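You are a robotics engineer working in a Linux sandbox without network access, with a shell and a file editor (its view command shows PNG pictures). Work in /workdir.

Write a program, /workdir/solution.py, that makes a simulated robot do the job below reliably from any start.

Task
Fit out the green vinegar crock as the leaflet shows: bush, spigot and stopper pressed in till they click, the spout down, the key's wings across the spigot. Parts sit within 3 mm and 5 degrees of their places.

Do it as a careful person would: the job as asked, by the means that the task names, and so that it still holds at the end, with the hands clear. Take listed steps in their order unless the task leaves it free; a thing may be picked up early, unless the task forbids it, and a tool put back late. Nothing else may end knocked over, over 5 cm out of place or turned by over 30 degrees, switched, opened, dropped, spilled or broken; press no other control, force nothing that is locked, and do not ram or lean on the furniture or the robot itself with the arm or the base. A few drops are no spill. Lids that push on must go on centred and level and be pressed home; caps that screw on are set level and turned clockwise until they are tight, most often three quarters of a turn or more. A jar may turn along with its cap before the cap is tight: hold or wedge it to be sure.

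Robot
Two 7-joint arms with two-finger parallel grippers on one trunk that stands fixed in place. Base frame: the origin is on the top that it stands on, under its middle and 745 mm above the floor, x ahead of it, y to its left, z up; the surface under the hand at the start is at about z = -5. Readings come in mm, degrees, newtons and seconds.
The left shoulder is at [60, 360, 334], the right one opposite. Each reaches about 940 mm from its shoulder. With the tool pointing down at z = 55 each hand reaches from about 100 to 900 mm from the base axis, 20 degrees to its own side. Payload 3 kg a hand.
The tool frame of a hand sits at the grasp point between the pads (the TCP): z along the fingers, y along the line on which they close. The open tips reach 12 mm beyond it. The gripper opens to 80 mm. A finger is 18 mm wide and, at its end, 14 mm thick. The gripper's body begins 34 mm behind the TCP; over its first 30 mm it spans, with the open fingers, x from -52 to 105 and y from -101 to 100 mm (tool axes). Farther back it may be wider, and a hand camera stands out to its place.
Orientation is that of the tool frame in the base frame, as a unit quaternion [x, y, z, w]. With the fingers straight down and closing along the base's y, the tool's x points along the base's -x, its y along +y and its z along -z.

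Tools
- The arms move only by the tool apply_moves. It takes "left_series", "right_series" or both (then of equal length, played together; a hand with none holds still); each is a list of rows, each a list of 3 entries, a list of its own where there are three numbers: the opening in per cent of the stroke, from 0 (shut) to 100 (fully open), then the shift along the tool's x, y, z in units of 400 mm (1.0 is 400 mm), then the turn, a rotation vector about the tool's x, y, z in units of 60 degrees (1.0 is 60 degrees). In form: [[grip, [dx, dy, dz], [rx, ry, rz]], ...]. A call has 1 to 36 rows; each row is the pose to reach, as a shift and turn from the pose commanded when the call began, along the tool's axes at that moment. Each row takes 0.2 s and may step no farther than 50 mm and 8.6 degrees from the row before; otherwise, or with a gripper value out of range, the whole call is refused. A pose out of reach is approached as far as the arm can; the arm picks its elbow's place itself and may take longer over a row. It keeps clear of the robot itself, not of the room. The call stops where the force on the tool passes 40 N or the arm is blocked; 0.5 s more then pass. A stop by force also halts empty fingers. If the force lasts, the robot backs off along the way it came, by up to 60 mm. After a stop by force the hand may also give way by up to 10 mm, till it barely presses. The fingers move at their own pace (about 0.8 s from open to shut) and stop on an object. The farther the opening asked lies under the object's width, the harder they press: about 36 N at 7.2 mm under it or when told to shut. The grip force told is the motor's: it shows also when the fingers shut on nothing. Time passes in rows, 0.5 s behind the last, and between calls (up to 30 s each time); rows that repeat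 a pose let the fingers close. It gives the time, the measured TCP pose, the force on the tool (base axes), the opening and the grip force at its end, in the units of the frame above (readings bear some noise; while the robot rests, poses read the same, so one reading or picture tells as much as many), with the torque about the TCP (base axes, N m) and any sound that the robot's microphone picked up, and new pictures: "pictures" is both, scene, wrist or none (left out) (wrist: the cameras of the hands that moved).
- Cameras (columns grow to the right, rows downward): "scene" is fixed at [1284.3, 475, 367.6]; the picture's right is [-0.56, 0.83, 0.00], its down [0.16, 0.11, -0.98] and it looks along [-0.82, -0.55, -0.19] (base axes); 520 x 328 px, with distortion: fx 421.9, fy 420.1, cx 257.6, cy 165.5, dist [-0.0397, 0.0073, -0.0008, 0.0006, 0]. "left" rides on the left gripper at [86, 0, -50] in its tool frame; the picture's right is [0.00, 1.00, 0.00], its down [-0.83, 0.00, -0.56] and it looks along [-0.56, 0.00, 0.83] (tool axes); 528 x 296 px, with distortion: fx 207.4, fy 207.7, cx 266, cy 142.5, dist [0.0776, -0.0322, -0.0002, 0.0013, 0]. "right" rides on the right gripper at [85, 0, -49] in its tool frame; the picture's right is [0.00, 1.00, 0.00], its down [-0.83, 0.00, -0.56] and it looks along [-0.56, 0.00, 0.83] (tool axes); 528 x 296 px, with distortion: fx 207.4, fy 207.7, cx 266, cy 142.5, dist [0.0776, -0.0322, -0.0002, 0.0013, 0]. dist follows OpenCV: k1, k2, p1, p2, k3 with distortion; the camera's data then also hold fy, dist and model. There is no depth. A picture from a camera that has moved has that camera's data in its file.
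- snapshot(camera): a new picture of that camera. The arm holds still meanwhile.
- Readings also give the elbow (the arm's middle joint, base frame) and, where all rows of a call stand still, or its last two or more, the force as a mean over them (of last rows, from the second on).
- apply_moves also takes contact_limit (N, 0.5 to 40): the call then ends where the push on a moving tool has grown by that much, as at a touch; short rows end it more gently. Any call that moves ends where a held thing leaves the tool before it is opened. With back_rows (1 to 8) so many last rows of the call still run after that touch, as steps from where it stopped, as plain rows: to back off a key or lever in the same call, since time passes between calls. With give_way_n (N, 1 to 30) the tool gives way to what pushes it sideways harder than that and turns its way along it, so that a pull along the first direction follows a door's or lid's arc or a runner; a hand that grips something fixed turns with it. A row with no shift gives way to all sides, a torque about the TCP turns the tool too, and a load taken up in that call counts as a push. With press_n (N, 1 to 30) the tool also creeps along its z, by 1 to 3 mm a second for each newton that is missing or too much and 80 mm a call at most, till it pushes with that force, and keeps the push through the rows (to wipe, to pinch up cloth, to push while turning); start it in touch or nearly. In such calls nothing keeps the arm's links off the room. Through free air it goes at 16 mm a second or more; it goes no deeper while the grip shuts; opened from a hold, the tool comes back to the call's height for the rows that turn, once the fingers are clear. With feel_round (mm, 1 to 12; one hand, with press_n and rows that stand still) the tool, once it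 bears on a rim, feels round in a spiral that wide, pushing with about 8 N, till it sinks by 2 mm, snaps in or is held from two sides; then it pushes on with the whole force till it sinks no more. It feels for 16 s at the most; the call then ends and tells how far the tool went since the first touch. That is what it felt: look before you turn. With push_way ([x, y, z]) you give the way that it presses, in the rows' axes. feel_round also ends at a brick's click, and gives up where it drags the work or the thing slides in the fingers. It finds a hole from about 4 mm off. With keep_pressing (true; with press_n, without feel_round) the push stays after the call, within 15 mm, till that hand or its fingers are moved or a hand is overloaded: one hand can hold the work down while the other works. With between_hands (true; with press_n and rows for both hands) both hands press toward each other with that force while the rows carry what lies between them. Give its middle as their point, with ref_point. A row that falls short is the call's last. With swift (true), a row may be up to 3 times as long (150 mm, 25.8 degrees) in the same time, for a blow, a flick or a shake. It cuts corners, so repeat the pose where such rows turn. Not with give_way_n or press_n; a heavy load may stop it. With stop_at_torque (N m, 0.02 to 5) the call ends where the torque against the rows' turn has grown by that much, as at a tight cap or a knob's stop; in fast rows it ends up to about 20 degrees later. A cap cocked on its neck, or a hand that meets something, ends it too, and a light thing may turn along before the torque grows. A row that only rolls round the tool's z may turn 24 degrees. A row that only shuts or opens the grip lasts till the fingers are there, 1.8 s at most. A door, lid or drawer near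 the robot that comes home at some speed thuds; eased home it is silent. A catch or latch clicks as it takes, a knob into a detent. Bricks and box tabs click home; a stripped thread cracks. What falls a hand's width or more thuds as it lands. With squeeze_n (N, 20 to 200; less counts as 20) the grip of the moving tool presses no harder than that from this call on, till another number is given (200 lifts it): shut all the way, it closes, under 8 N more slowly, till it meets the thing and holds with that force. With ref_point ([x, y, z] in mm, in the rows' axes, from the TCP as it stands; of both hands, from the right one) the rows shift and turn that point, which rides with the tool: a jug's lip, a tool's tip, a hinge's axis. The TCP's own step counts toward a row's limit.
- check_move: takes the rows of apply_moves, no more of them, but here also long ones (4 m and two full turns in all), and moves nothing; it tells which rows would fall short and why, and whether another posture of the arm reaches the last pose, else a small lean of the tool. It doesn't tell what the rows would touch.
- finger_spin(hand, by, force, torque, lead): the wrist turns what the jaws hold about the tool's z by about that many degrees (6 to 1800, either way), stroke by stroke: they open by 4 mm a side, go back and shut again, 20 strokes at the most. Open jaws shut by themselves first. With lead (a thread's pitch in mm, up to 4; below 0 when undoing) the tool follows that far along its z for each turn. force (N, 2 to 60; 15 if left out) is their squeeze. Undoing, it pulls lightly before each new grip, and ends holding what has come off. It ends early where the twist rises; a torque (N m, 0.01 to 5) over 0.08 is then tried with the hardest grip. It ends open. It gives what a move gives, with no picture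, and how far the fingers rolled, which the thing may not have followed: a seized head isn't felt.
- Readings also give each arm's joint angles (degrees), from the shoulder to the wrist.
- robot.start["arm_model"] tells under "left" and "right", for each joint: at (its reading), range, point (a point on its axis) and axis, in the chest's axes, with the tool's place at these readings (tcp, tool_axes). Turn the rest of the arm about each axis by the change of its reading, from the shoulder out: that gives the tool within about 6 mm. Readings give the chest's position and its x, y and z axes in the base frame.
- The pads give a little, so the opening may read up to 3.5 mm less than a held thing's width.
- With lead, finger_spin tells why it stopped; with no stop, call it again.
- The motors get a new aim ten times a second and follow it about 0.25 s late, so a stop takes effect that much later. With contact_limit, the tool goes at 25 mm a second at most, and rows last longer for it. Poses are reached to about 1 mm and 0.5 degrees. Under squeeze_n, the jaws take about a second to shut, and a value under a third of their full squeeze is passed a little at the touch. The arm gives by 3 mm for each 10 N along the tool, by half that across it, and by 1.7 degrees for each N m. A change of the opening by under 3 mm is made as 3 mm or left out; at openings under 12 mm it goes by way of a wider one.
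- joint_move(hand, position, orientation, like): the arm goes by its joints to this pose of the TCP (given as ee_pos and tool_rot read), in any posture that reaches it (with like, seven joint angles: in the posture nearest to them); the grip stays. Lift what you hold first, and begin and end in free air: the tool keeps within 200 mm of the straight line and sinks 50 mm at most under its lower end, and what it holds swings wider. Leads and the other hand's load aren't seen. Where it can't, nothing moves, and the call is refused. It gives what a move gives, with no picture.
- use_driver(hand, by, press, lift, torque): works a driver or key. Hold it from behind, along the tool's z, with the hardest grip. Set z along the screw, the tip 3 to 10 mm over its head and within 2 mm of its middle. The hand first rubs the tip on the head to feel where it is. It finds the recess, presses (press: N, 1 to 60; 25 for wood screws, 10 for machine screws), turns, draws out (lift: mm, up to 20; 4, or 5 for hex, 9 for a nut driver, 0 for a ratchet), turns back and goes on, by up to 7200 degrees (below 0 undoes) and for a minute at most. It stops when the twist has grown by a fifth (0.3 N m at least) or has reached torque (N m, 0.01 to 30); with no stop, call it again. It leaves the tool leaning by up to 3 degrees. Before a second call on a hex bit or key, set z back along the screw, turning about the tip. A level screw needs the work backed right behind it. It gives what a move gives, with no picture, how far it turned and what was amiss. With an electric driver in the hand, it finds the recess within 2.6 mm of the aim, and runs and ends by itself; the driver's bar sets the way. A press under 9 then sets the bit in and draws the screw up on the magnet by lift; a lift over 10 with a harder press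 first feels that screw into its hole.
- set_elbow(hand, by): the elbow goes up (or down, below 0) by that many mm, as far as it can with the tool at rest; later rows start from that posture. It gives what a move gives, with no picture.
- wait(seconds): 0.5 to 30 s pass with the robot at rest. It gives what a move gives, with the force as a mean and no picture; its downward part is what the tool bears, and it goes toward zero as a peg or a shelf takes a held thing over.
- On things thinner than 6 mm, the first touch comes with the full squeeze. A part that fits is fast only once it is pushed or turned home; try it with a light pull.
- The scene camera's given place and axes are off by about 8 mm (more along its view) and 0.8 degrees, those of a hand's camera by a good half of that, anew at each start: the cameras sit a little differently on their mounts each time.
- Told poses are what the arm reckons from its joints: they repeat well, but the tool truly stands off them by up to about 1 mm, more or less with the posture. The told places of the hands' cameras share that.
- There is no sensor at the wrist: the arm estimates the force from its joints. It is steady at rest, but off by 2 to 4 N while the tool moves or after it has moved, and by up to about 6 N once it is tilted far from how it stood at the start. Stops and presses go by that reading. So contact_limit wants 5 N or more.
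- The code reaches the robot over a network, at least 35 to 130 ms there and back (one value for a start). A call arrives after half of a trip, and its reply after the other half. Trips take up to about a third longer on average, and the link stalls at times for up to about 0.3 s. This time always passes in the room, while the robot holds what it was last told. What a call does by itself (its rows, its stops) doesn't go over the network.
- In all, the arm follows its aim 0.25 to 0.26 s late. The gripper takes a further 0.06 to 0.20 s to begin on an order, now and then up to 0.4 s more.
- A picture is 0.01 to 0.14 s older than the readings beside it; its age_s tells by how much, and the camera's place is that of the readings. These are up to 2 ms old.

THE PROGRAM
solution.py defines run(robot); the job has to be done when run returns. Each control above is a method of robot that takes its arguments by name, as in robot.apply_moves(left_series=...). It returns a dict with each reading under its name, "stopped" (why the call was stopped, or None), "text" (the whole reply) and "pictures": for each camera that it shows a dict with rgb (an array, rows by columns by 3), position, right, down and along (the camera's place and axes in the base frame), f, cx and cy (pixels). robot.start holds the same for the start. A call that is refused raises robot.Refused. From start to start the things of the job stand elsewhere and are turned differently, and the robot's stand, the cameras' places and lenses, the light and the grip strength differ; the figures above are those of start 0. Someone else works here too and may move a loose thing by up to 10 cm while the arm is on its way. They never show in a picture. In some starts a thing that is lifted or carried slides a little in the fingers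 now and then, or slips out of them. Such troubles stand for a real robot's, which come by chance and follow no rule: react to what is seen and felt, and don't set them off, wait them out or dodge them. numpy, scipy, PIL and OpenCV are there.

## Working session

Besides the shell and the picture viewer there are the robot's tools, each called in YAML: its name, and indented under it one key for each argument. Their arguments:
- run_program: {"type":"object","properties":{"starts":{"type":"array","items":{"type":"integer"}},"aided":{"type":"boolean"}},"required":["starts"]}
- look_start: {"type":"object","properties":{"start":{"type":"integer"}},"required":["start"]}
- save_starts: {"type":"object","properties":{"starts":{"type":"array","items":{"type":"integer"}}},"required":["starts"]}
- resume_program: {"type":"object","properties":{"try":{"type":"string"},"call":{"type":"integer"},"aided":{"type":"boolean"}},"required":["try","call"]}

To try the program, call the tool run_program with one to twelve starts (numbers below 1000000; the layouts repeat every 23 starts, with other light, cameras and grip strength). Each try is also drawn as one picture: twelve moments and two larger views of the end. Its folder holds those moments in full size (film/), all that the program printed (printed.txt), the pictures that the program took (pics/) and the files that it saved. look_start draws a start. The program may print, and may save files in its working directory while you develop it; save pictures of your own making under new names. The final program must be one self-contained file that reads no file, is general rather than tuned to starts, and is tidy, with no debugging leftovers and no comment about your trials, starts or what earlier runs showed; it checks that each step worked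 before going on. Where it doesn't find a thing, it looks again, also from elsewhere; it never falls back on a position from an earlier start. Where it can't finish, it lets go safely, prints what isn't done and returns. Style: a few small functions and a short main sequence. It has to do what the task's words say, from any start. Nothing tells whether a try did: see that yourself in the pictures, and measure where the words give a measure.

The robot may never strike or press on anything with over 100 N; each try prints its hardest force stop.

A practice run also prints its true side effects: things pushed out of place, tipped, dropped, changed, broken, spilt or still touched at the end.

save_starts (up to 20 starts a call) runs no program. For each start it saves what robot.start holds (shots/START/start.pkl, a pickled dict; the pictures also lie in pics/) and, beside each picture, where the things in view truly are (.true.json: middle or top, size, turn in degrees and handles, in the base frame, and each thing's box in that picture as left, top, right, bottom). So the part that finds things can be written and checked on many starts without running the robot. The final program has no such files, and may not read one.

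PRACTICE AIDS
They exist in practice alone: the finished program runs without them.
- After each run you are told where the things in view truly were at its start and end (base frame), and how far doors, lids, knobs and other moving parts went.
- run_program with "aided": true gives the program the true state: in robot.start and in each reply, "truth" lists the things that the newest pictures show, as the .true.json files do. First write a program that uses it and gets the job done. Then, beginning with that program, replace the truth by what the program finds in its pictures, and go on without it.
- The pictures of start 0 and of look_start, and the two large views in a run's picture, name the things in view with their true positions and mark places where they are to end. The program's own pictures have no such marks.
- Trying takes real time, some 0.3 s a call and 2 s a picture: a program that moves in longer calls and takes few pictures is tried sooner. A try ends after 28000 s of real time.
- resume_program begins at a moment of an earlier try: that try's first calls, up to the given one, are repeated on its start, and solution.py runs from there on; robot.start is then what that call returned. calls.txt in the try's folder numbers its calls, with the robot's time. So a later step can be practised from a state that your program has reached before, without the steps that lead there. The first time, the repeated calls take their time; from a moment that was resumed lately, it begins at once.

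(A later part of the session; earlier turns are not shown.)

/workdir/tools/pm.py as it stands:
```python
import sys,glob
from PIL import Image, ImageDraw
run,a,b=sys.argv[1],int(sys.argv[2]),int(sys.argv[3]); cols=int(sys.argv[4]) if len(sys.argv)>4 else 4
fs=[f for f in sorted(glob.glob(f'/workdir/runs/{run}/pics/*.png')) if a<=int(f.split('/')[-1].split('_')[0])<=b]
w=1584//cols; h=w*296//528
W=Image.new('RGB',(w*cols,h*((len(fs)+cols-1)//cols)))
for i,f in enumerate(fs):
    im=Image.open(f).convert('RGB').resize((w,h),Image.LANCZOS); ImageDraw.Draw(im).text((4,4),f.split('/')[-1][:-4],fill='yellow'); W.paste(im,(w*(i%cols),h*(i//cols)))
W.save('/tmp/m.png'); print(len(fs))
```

View /tmp/m.png

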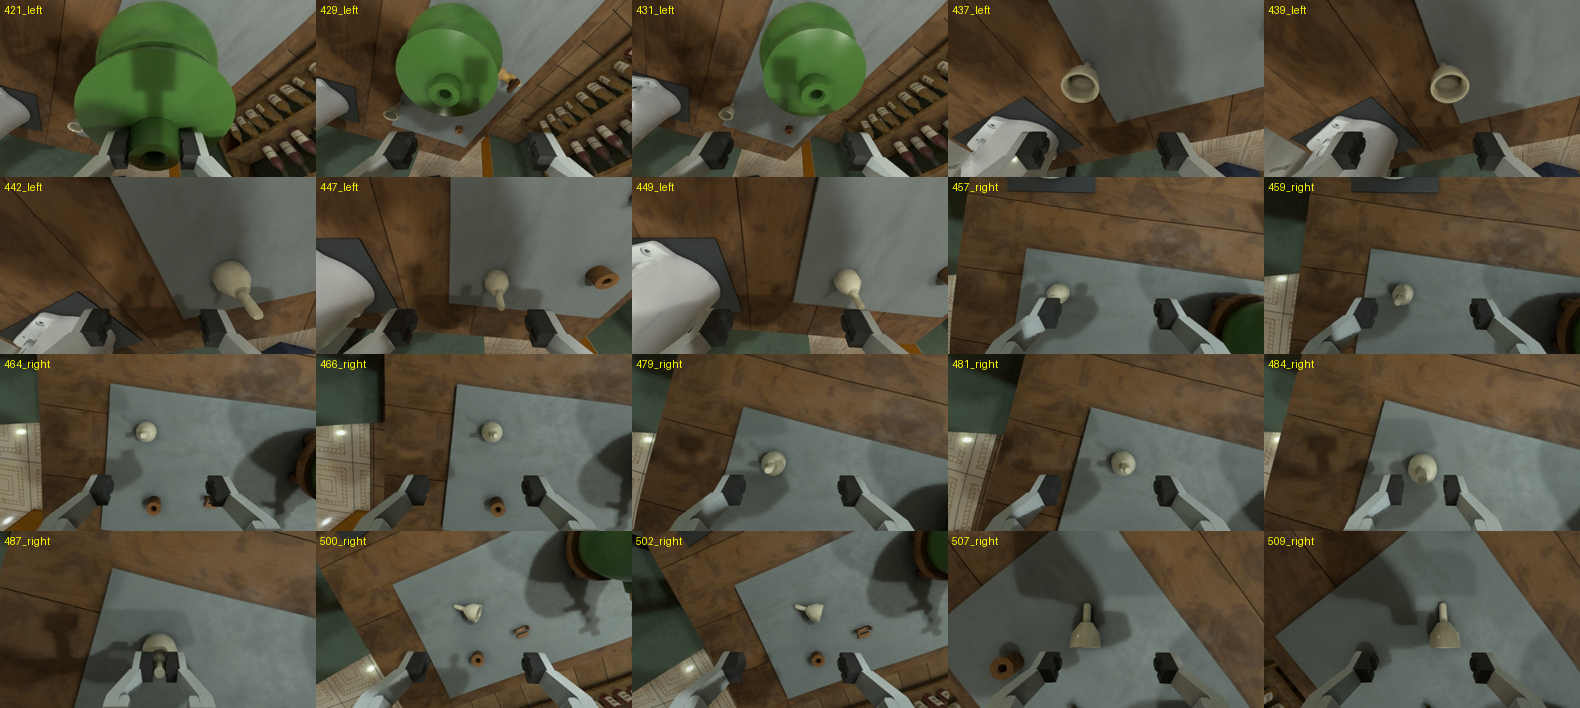

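run_program:
  starts: [138,139,140,141,142,143,144,145,146,147,149,171]

```text
start 138: the program ran to its end; ended at 821 s after 429 calls; force stops 0; side effects: none; picture: runs/079_start138/film.png
truly, at the start (base frame, mm): spigot key middle [576.0, 303.0, 34.0], turned 93.0 degrees; round wooden grate middle [306.0, -332.0, 38.0], turned 91.0 degrees; stoneware lid middle [466.0, 279.0, 32.0], turned -28.0 degrees; filling cup middle [474.0, -417.0, 44.0], turned -120.0 degrees; cork bush middle [518.0, -313.0, 34.0], turned 81.0 degrees; boxwood spigot middle [591.0, 90.0, 41.0], turned 81.0 degrees; knobbed stopper middle [367.0, 80.0, 30.0], turned 140.0 degrees; stoneware crock middle [433.0, -98.0, 117.0], turned 81.0 degrees; crock parts board middle [493.0, -107.0, 22.0], turned 81.0 degrees
truly, at the end (base frame, mm): spigot key middle [564.0, -117.0, 106.0], turned 83.0 degrees; stoneware lid middle [423.0, -96.0, 233.0], turned -22.0 degrees; filling cup middle [423.0, -96.0, 255.0], turned -99.0 degrees; cork bush middle [519.0, -110.0, 92.0], turned 81.0 degrees; boxwood spigot middle [556.0, -116.0, 88.0], turned 81.0 degrees; knobbed stopper middle [423.0, -96.0, 291.0], turned -19.0 degrees
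truly, parts that move: brown carton left bottom flap turns from 90 (shut) to 0 (open) degrees: 0 at the start, 0 to 0 on the way, 0 at the end; brown carton front bottom flap turns from 90 (shut) to 0 (open) degrees: 0 at the start, 0 to 0 on the way, 0 at the end; brown carton back bottom flap turns from 90 (shut) to 0 (open) degrees: 0 at the start, 0 to 0 on the way, 0 at the end

start 139: the program ran to its end; ended at 938 s after 480 calls; force stops 0; side effects: none; picture: runs/079_start139/film.png
truly, at the start (base frame, mm): spigot key middle [590.0, 340.0, 29.0], turned 74.0 degrees; round wooden grate middle [508.0, -417.0, 33.0], turned 69.0 degrees; stoneware lid middle [468.0, 340.0, 27.0], turned 82.0 degrees; filling cup middle [619.0, -313.0, 39.0], turned 158.0 degrees; cork bush middle [560.0, -253.0, 29.0], turned 83.0 degrees; boxwood spigot middle [622.0, 153.0, 36.0], turned 83.0 degrees; knobbed stopper middle [465.0, 93.0, 25.0], turned 118.0 degrees; stoneware crock middle [469.0, -39.0, 112.0], turned 83.0 degrees; crock parts board middle [529.0, -47.0, 17.0], turned 83.0 degrees; leaflet middle [226.0, 283.0, 128.0], turned 79.0 degrees
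truly, at the end (base frame, mm): spigot key middle [603.0, -54.0, 101.0], turned 84.0 degrees; stoneware lid middle [461.0, -39.0, 228.0], turned 76.0 degrees; filling cup middle [461.0, -39.0, 250.0], turned -28.0 degrees; cork bush middle [557.0, -49.0, 87.0], turned 84.0 degrees; boxwood spigot middle [595.0, -53.0, 84.0], turned 84.0 degrees; knobbed stopper middle [461.0, -39.0, 286.0], turned -128.0 degrees

start 140: the program ran to its end; ended at 1000 s after 505 calls; force stops 0; side effects: none; picture: runs/079_start140/film.png
truly, at the start (base frame, mm): spigot key middle [703.0, 221.0, 34.0], turned 36.0 degrees; round wooden grate middle [298.0, -404.0, 38.0], turned 151.0 degrees; stoneware lid middle [580.0, 282.0, 32.0], turned -126.0 degrees; filling cup middle [568.0, -386.0, 44.0], turned 22.0 degrees; cork bush middle [527.0, -267.0, 34.0], turned 78.0 degrees; boxwood spigot middle [620.0, 132.0, 41.0], turned 78.0 degrees; knobbed stopper middle [410.0, 133.0, 30.0], turned -89.0 degrees; stoneware crock middle [453.0, -48.0, 117.0], turned 78.0 degrees; leaflet middle [280.0, 242.0, 132.0], turned 80.0 degrees; crock parts board middle [512.0, -60.0, 22.0], turned 78.0 degrees
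truly, at the end (base frame, mm): spigot key middle [584.0, -73.0, 106.0], turned -99.0 degrees; stoneware lid middle [443.0, -46.0, 233.0], turned -173.0 degrees; filling cup middle [443.0, -46.0, 255.0], turned -20.0 degrees; cork bush middle [539.0, -64.0, 92.0], turned 79.0 degrees; boxwood spigot middle [576.0, -72.0, 88.0], turned 79.0 degrees; knobbed stopper middle [443.0, -46.0, 291.0], turned -71.0 degrees
truly, parts that move: brown carton left bottom flap turns from 90 (shut) to 0 (open) degrees: 0 at the start, 0 to 0 on the way, 0 at the end; brown carton front bottom flap turns from 90 (shut) to 0 (open) degrees: 0 at the start, 0 to 0 on the way, 0 at the end; brown carton back bottom flap turns from 90 (shut) to 0 (open) degrees: 0 at the start, 0 to 0 on the way, 0 at the end; brown carton right bottom flap turns from 90 (shut) to 0 (open) degrees: -0 at the start, -0 to -0 on the way, -0 at the end

start 141: the program ran to its end; ended at 980 s after 519 calls; force stops 0; side effects: none; picture: runs/079_start141/film.png
truly, at the start (base frame, mm): spigot key middle [631.0, 295.0, 33.0], turned 114.0 degrees; round wooden grate middle [326.0, -362.0, 37.0], turned 0.0 degrees; stoneware lid middle [493.0, 315.0, 31.0], turned -11.0 degrees; filling cup middle [417.0, -389.0, 43.0], turned -79.0 degrees; cork bush middle [561.0, -264.0, 33.0], turned 83.0 degrees; boxwood spigot middle [622.0, 141.0, 40.0], turned 83.0 degrees; knobbed stopper middle [420.0, 180.0, 30.0], turned -144.0 degrees; stoneware crock middle [470.0, -51.0, 116.0], turned 83.0 degrees; crock parts board middle [530.0, -59.0, 22.0], turned 83.0 degrees; leaflet middle [229.0, 221.0, 132.0], turned 77.0 degrees
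truly, at the end (base frame, mm): spigot key middle [602.0, -66.0, 105.0], turned 83.0 degrees; stoneware lid middle [459.0, -50.0, 232.0], turned -124.0 degrees; filling cup middle [460.0, -49.0, 254.0], turned -85.0 degrees; cork bush middle [557.0, -61.0, 91.0], turned 83.0 degrees; boxwood spigot middle [594.0, -66.0, 88.0], turned 83.0 degrees; knobbed stopper middle [460.0, -49.0, 291.0], turned -46.0 degrees
truly, parts that move: brown carton left bottom flap turns from 90 (shut) to 0 (open) degrees: 0 at the start, 0 to 0 on the way, 0 at the end; brown carton front bottom flap turns from 90 (shut) to 0 (open) degrees: 0 at the start, 0 to 0 on the way, 0 at the end; brown carton back bottom flap turns from 90 (shut) to 0 (open) degrees: 0 at the start, 0 to 0 on the way, 0 at the end; brown carton right bottom flap turns from 90 (shut) to 0 (open) degrees: -0 at the start, -0 to -0 on the way, -0 at the end
bush: the bush slipped out of the fingers
grate: the grate slipped out of the fingers

start 142: the program ran to its end; ended at 683 s after 381 calls; force stops 0; side effects: none; picture: runs/079_start142/film.png
truly, at the start (base frame, mm): spigot key middle [558.0, 337.0, 29.0], turned -153.0 degrees; round wooden grate middle [136.0, -98.0, 33.0], turned 59.0 degrees; stoneware lid middle [684.0, 281.0, 27.0], turned -135.0 degrees; filling cup middle [210.0, -184.0, 39.0], turned -34.0 degrees; cork bush middle [333.0, -154.0, 29.0], turned 42.0 degrees; boxwood spigot middle [644.0, 113.0, 36.0], turned 42.0 degrees; knobbed stopper middle [452.0, 223.0, 25.0], turned -116.0 degrees; stoneware crock middle [403.0, 67.0, 112.0], turned 42.0 degrees; leaflet middle [391.0, 465.0, 127.0], turned 38.0 degrees; crock parts board middle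 [443.0, 22.0, 17.0], turned 42.0 degrees
truly, at the end (base frame, mm): spigot key middle [491.0, -31.0, 101.0], turned -138.0 degrees; stoneware lid middle [397.0, 75.0, 228.0], turned -3.0 degrees; filling cup middle [397.0, 76.0, 250.0], turned -111.0 degrees; cork bush middle [461.0, 3.0, 87.0], turned 42.0 degrees; boxwood spigot middle [486.0, -25.0, 83.0], turned 42.0 degrees; knobbed stopper middle [397.0, 76.0, 286.0], turned 169.0 degrees; leaflet middle [391.0, 465.0, 127.0], turned 38.0 degrees

start 143: the program ran to its end; ended at 797 s after 423 calls; force stops 0; side effects: none; picture: runs/079_start143/film.png
truly, at the start (base frame, mm): spigot key middle [697.0, 156.0, 32.0], turned -12.0 degrees; round wooden grate middle [85.0, -100.0, 36.0], turned -154.0 degrees; stoneware lid middle [821.0, 194.0, 30.0], turned 132.0 degrees; filling cup middle [298.0, -307.0, 42.0], turned -143.0 degrees; cork bush middle [334.0, -159.0, 33.0], turned 39.0 degrees; boxwood spigot middle [658.0, 93.0, 39.0], turned 39.0 degrees; knobbed stopper middle [549.0, 156.0, 29.0], turned 49.0 degrees; leaflet middle [476.0, 470.0, 131.0], turned 49.0 degrees; stoneware crock middle [415.0, 59.0, 115.0], turned 39.0 degrees
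truly, at the end (base frame, mm): spigot key middle [501.0, -43.0, 104.0], turned -139.0 degrees; stoneware lid middle [409.0, 66.0, 231.0], turned -39.0 degrees; filling cup middle [408.0, 66.0, 253.0], turned -163.0 degrees; cork bush middle [471.0, -9.0, 90.0], turned 40.0 degrees; boxwood spigot middle [495.0, -38.0, 87.0], turned 40.0 degrees; knobbed stopper middle [408.0, 66.0, 290.0], turned 2.0 degrees; leaflet middle [476.0, 470.0, 131.0], turned 49.0 degrees

start 144: the program ran to its end; ended at 711 s after 405 calls; force stops 0; side effects: none; picture: runs/079_start144/film.png
truly, at the start (base frame, mm): spigot key middle [607.0, 220.0, 30.0], turned -122.0 degrees; round wooden grate middle [304.0, -288.0, 34.0], turned 173.0 degrees; stoneware lid middle [674.0, 372.0, 28.0], turned -166.0 degrees; filling cup middle [113.0, -44.0, 40.0], turned -90.0 degrees; cork bush middle [332.0, -139.0, 30.0], turned 44.0 degrees; boxwood spigot middle [632.0, 139.0, 37.0], turned 44.0 degrees; knobbed stopper middle [516.0, 260.0, 27.0], turned -153.0 degrees; leaflet middle [396.0, 476.0, 129.0], turned 47.0 degrees; stoneware crock middle [393.0, 84.0, 113.0], turned 44.0 degrees; crock parts board middle [435.0, 41.0, 19.0], turned 44.0 degrees
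truly, at the end (base frame, mm): spigot key middle [487.0, -11.0, 102.0], turned -137.0 degrees; stoneware lid middle [388.0, 92.0, 229.0], turned -32.0 degrees; filling cup middle [388.0, 92.0, 251.0], turned -106.0 degrees; cork bush middle [455.0, 22.0, 88.0], turned 44.0 degrees; boxwood spigot middle [481.0, -5.0, 85.0], turned 44.0 degrees; knobbed stopper middle [388.0, 92.0, 288.0], turned 161.0 degrees; leaflet middle [396.0, 476.0, 129.0], turned 47.0 degrees
truly, parts that move: brown carton left bottom flap turns from 90 (shut) to 0 (open) degrees: 0 at the start, 0 to 0 on the way, 0 at the end; brown carton front bottom flap turns from 90 (shut) to 0 (open) degrees: 0 at the start, 0 to 0 on the way, 0 at the end; brown carton back bottom flap turns from 90 (shut) to 0 (open) degrees: 0 at the start, 0 to 0 on the way, 0 at the end; brown carton right bottom flap turns from 90 (shut) to 0 (open) degrees: -0 at the start, -0 to -0 on the way, -0 at the end

start 145: the program ran to its end; ended at 877 s after 421 calls; force stops 0; side effects: none; picture: runs/079_start145/film.png
truly, at the start (base frame, mm): spigot key middle [790.0, 246.0, 34.0], turned 175.0 degrees; round wooden grate middle [291.0, -349.0, 38.0], turned 26.0 degrees; stoneware lid middle [653.0, 318.0, 32.0], turned 150.0 degrees; filling cup middle [225.0, -100.0, 44.0], turned -56.0 degrees; cork bush middle [394.0, -166.0, 34.0], turned 56.0 degrees; boxwood spigot middle [633.0, 167.0, 40.0], turned 56.0 degrees; knobbed stopper middle [496.0, 269.0, 30.0], turned 13.0 degrees; stoneware crock middle [410.0, 65.0, 117.0], turned 56.0 degrees; leaflet middle [342.0, 426.0, 132.0], turned 53.0 degrees; crock parts board middle [460.0, 31.0, 22.0], turned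 56.0 degrees
truly, at the end (base frame, mm): spigot key middle [523.0, -5.0, 106.0], turned 56.0 degrees; stoneware lid middle [405.0, 75.0, 233.0], turned -94.0 degrees; filling cup middle [405.0, 76.0, 255.0], turned -120.0 degrees; cork bush middle [485.0, 21.0, 92.0], turned 56.0 degrees; boxwood spigot middle [516.0, 0.0, 88.0], turned 56.0 degrees; knobbed stopper middle [405.0, 76.0, 291.0], turned 9.0 degrees; leaflet middle [342.0, 426.0, 132.0], turned 53.0 degrees
truly, parts that move: brown carton left bottom flap turns from 90 (shut) to 0 (open) degrees: 0 at the start, 0 to 0 on the way, 0 at the end; brown carton front bottom flap turns from 90 (shut) to 0 (open) degrees: 0 at the start, 0 to 0 on the way, 0 at the end; brown carton back bottom flap turns from 90 (shut) to 0 (open) degrees: 0 at the start, 0 to 0 on the way, 0 at the end; brown carton right bottom flap turns from 90 (shut) to 0 (open) degrees: -0 at the start, -0 to -0 on the way, -0 at the end

start 146: the program ran to its end; ended at 834 s after 440 calls; force stops 0; side effects: none; picture: runs/079_start146/film.png
truly, at the start (base frame, mm): spigot key middle [658.0, 201.0, 34.0], turned -10.0 degrees; round wooden grate middle [135.0, -122.0, 38.0], turned -179.0 degrees; stoneware lid middle [605.0, 376.0, 32.0], turned -49.0 degrees; filling cup middle [223.0, -256.0, 44.0], turned 56.0 degrees; cork bush middle [330.0, -170.0, 34.0], turned 47.0 degrees; boxwood spigot middle [616.0, 124.0, 41.0], turned 47.0 degrees; knobbed stopper middle [425.0, 235.0, 30.0], turned 19.0 degrees; leaflet middle [428.0, 476.0, 133.0], turned 46.0 degrees; stoneware crock middle [381.0, 57.0, 117.0], turned 47.0 degrees; crock parts board middle [425.0, 15.0, 22.0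], turned 47.0 degrees
truly, at the end (base frame, mm): spigot key middle [482.0, -29.0, 106.0], turned -131.0 degrees; stoneware lid middle [374.0, 65.0, 233.0], turned 0.0 degrees; filling cup middle [374.0, 65.0, 255.0], turned -31.0 degrees; cork bush middle [447.0, 1.0, 92.0], turned 49.0 degrees; boxwood spigot middle [475.0, -24.0, 89.0], turned 49.0 degrees; knobbed stopper middle [374.0, 65.0, 291.0], turned 97.0 degrees; leaflet middle [428.0, 476.0, 133.0], turned 46.0 degrees

start 147: the program ran to its end; ended at 826 s after 438 calls; force stops 0; side effects: none; picture: runs/079_start147/film.png
truly, at the start (base frame, mm): spigot key middle [446.0, 245.0, 30.0], turned 128.0 degrees; round wooden grate middle [569.0, -336.0, 34.0], turned -10.0 degrees; stoneware lid middle [522.0, 353.0, 28.0], turned -173.0 degrees; filling cup middle [238.0, -388.0, 40.0], turned 99.0 degrees; cork bush middle [491.0, -285.0, 30.0], turned 76.0 degrees; boxwood spigot middle [603.0, 109.0, 36.0], turned 76.0 degrees; knobbed stopper middle [474.0, 130.0, 26.0], turned -169.0 degrees; stoneware crock middle [427.0, -62.0, 113.0], turned 76.0 degrees; crock parts board middle [486.0, -77.0, 18.0], turned 76.0 degrees; leaflet middle [245.0, 299.0, 128.0], turned 82.0 degrees
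truly, at the end (base frame, mm): spigot key middle [559.0, -89.0, 102.0], turned 77.0 degrees; stoneware lid middle [420.0, -60.0, 229.0], turned 85.0 degrees; filling cup middle [420.0, -59.0, 251.0], turned 87.0 degrees; cork bush middle [514.0, -80.0, 88.0], turned 77.0 degrees; boxwood spigot middle [551.0, -88.0, 84.0], turned 78.0 degrees; knobbed stopper middle [420.0, -59.0, 287.0], turned 148.0 degrees
truly, parts that move: brown carton front bottom flap turns from 90 (shut) to 0 (open) degrees: 0 at the start, 0 to 0 on the way, 0 at the end

start 149: the program ran to its end; ended at 865 s after 480 calls; force stops 0; side effects: none; picture: runs/079_start149/film.png
truly, at the start (base frame, mm): spigot key middle [753.0, 121.0, 25.0], turned -146.0 degrees; round wooden grate middle [156.0, -192.0, 29.0], turned 124.0 degrees; stoneware lid middle [621.0, 311.0, 23.0], turned -124.0 degrees; filling cup middle [314.0, -225.0, 35.0], turned 156.0 degrees; cork bush middle [364.0, -174.0, 25.0], turned 45.0 degrees; boxwood spigot middle [660.0, 109.0, 32.0], turned 45.0 degrees; knobbed stopper middle [534.0, 227.0, 22.0], turned 85.0 degrees; leaflet middle [448.0, 423.0, 124.0], turned 46.0 degrees; stoneware crock middle [422.0, 50.0, 108.0], turned 45.0 degrees; crock parts board middle [465.0, 7.0, 14.0], turned 45.0 degrees
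truly, at the end (base frame, mm): spigot key middle [515.0, -42.0, 97.0], turned 46.0 degrees; stoneware lid middle [415.0, 59.0, 224.0], turned 116.0 degrees; filling cup middle [415.0, 58.0, 246.0], turned 142.0 degrees; cork bush middle [483.0, -10.0, 83.0], turned 45.0 degrees; boxwood spigot middle [510.0, -36.0, 80.0], turned 45.0 degrees; knobbed stopper middle [415.0, 58.0, 283.0], turned -170.0 degrees; leaflet middle [448.0, 423.0, 124.0], turned 46.0 degrees
key: the key slipped out of the fingers
lid: stopped in row 6 (left hand): the held thing left the tool; the commanded pose is now the measured one
lid: the lid slipped out of the fingers

start 171: the program ran to its end; ended at 961 s after 524 calls; force stops 1, the hardest at 40 N; side effects: none; picture: runs/079_start171/film.png
truly, at the start (base frame, mm): spigot key middle [461.0, 87.0, 34.0], turned 168.0 degrees; round wooden grate middle [434.0, -630.0, 38.0], turned -94.0 degrees; stoneware lid middle [488.0, 215.0, 32.0], turned -116.0 degrees; filling cup middle [583.0, -626.0, 44.0], turned -20.0 degrees; cork bush middle [564.0, -405.0, 34.0], turned 88.0 degrees; boxwood spigot middle [589.0, 4.0, 40.0], turned 88.0 degrees; knobbed stopper middle [386.0, -16.0, 30.0], turned -41.0 degrees; stoneware crock middle [454.0, -201.0, 117.0], turned 88.0 degrees; crock parts board middle [514.0, -203.0, 22.0], turned 88.0 degrees
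truly, at the end (base frame, mm): spigot key middle [587.0, -203.0, 106.0], turned -91.0 degrees; stoneware lid middle [445.0, -199.0, 233.0], turned 153.0 degrees; filling cup middle [445.0, -199.0, 255.0], turned -98.0 degrees; cork bush middle [541.0, -202.0, 92.0], turned 89.0 degrees; boxwood spigot middle [579.0, -203.0, 88.0], turned 89.0 degrees; knobbed stopper middle [445.0, -199.0, 291.0], turned -39.0 degrees
cup: the cup cannot be taken for its seat as it lies
```

```bash
cd /workdir && cmp solution.py runs/079_start171/solution.py && cmp solution.py runs/078_start127/solution.py && echo same; wc -l solution.py; grep -nE "note\(|check\(|open\(|truth|_spy|pickle|imwrite" solution.py; grep -n "print(" solution.py; cat runs/079_start171/printed.txt; grep -iE "stop|force" runs/079_start171/calls.txt | head; grep -c "slipped out" runs/07[89]_start*/printed.txt | grep -v ":0"; python3 - <<'EOF'
import glob,cv2,numpy as np
ims=[]
for d in sorted(glob.glob('runs/079_start*')):
    im=cv2.imread(sorted(glob.glob(d+'/film/*.png'))[-1]); im=cv2.resize(im,(480,300),interpolation=cv2.INTER_AREA)
    cv2.putText(im,d[-3:],(4,22),0,0.8,(0,0,255),2); ims.append(im)
cv2.imwrite('v/ends079.png',np.vstack([np.hstack(ims[i:i+4]) for i in (0,4,8)]))
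EOF
L=$(ls runs/079_start171/pics/*.png | sed 's/.*\///; s/_.*//' | tail -33 | head -15); a=$(echo $L | cut -d' ' -f1); b=$(echo $L | cut -d' ' -f15); python3 tools/pm.py 079_start171 $a $b 5
```

```text
same
1441 solution.py
1413:            print(f"{part.name}: {trouble}")
1436:            print("Not fitted:", ", ".join(part.name for part in PARTS if not part.fitted))
1441:        print(f"The hands are not parked: {trouble}")
cup: the cup cannot be taken for its seat as it lies
runs/078_start130/printed.txt:1
runs/078_start132/printed.txt:4
runs/078_start136/printed.txt:1
runs/079_start141/printed.txt:2
runs/079_start149/printed.txt:2
15
```

View /workdir/v/ends079.png

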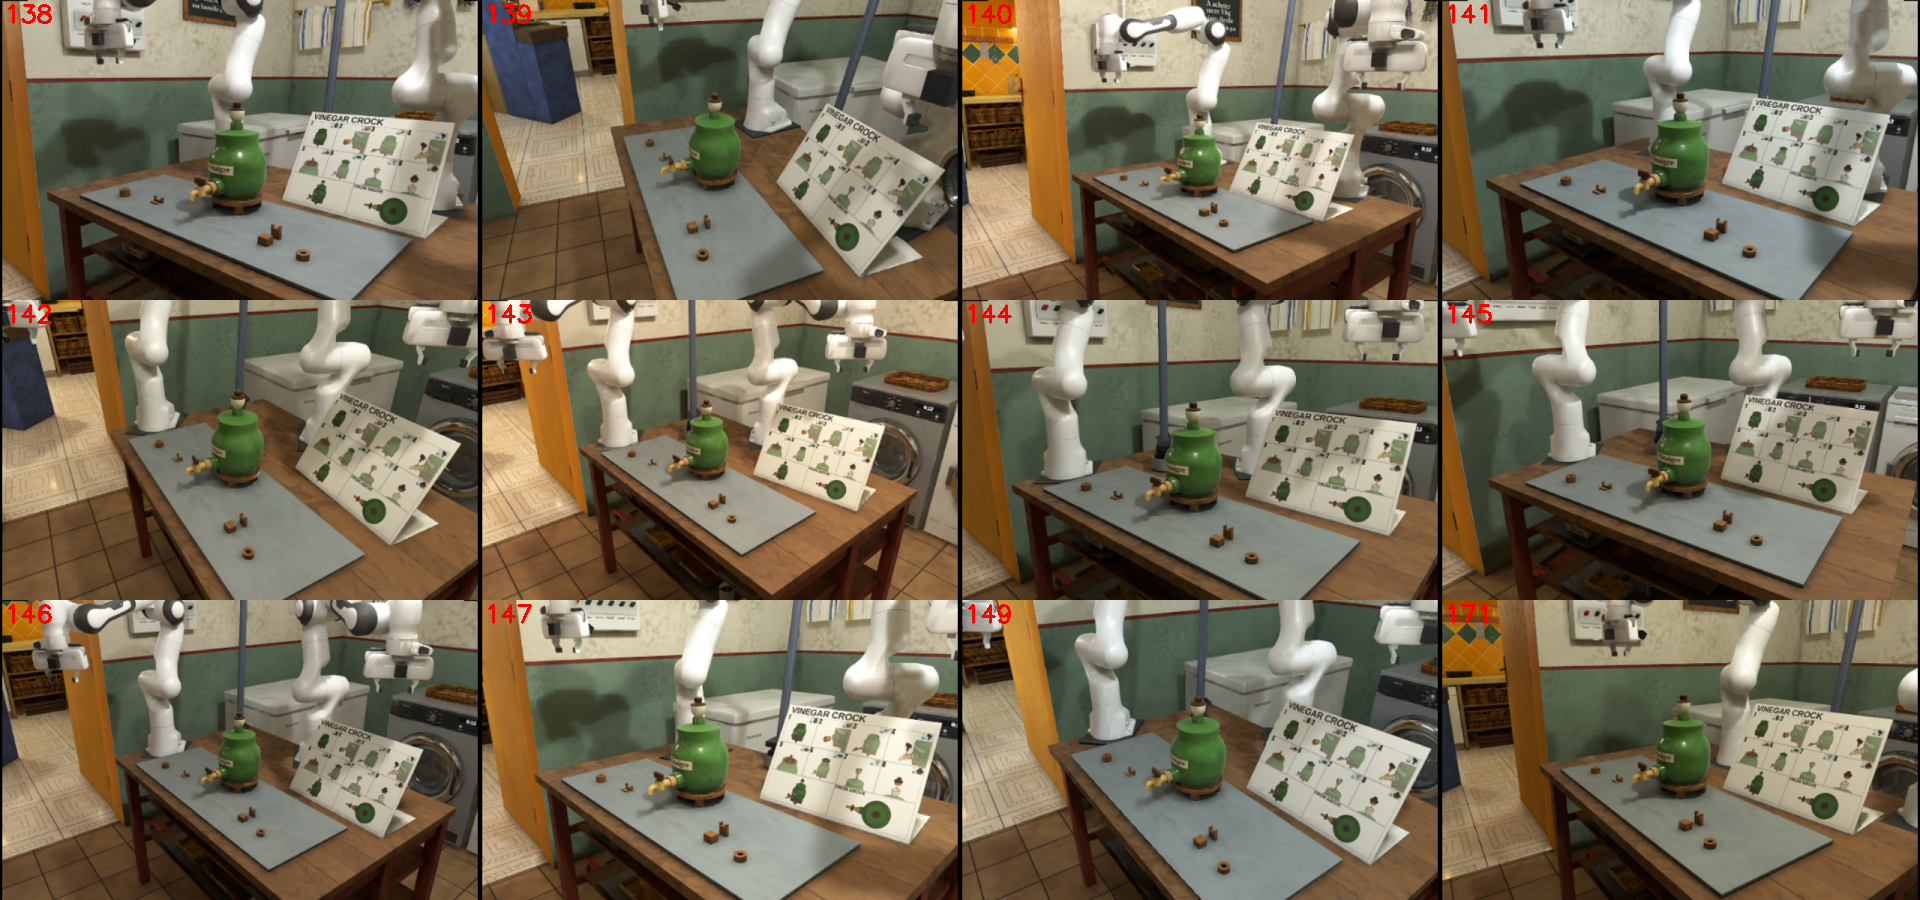

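View /tmp/m.png

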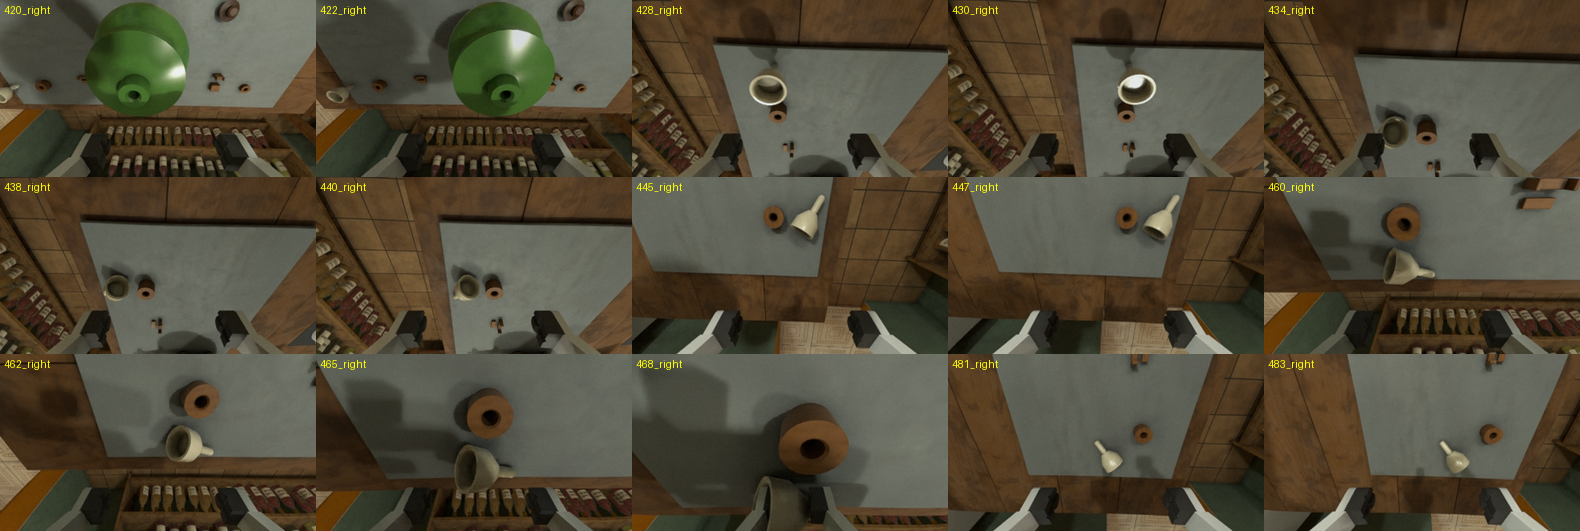

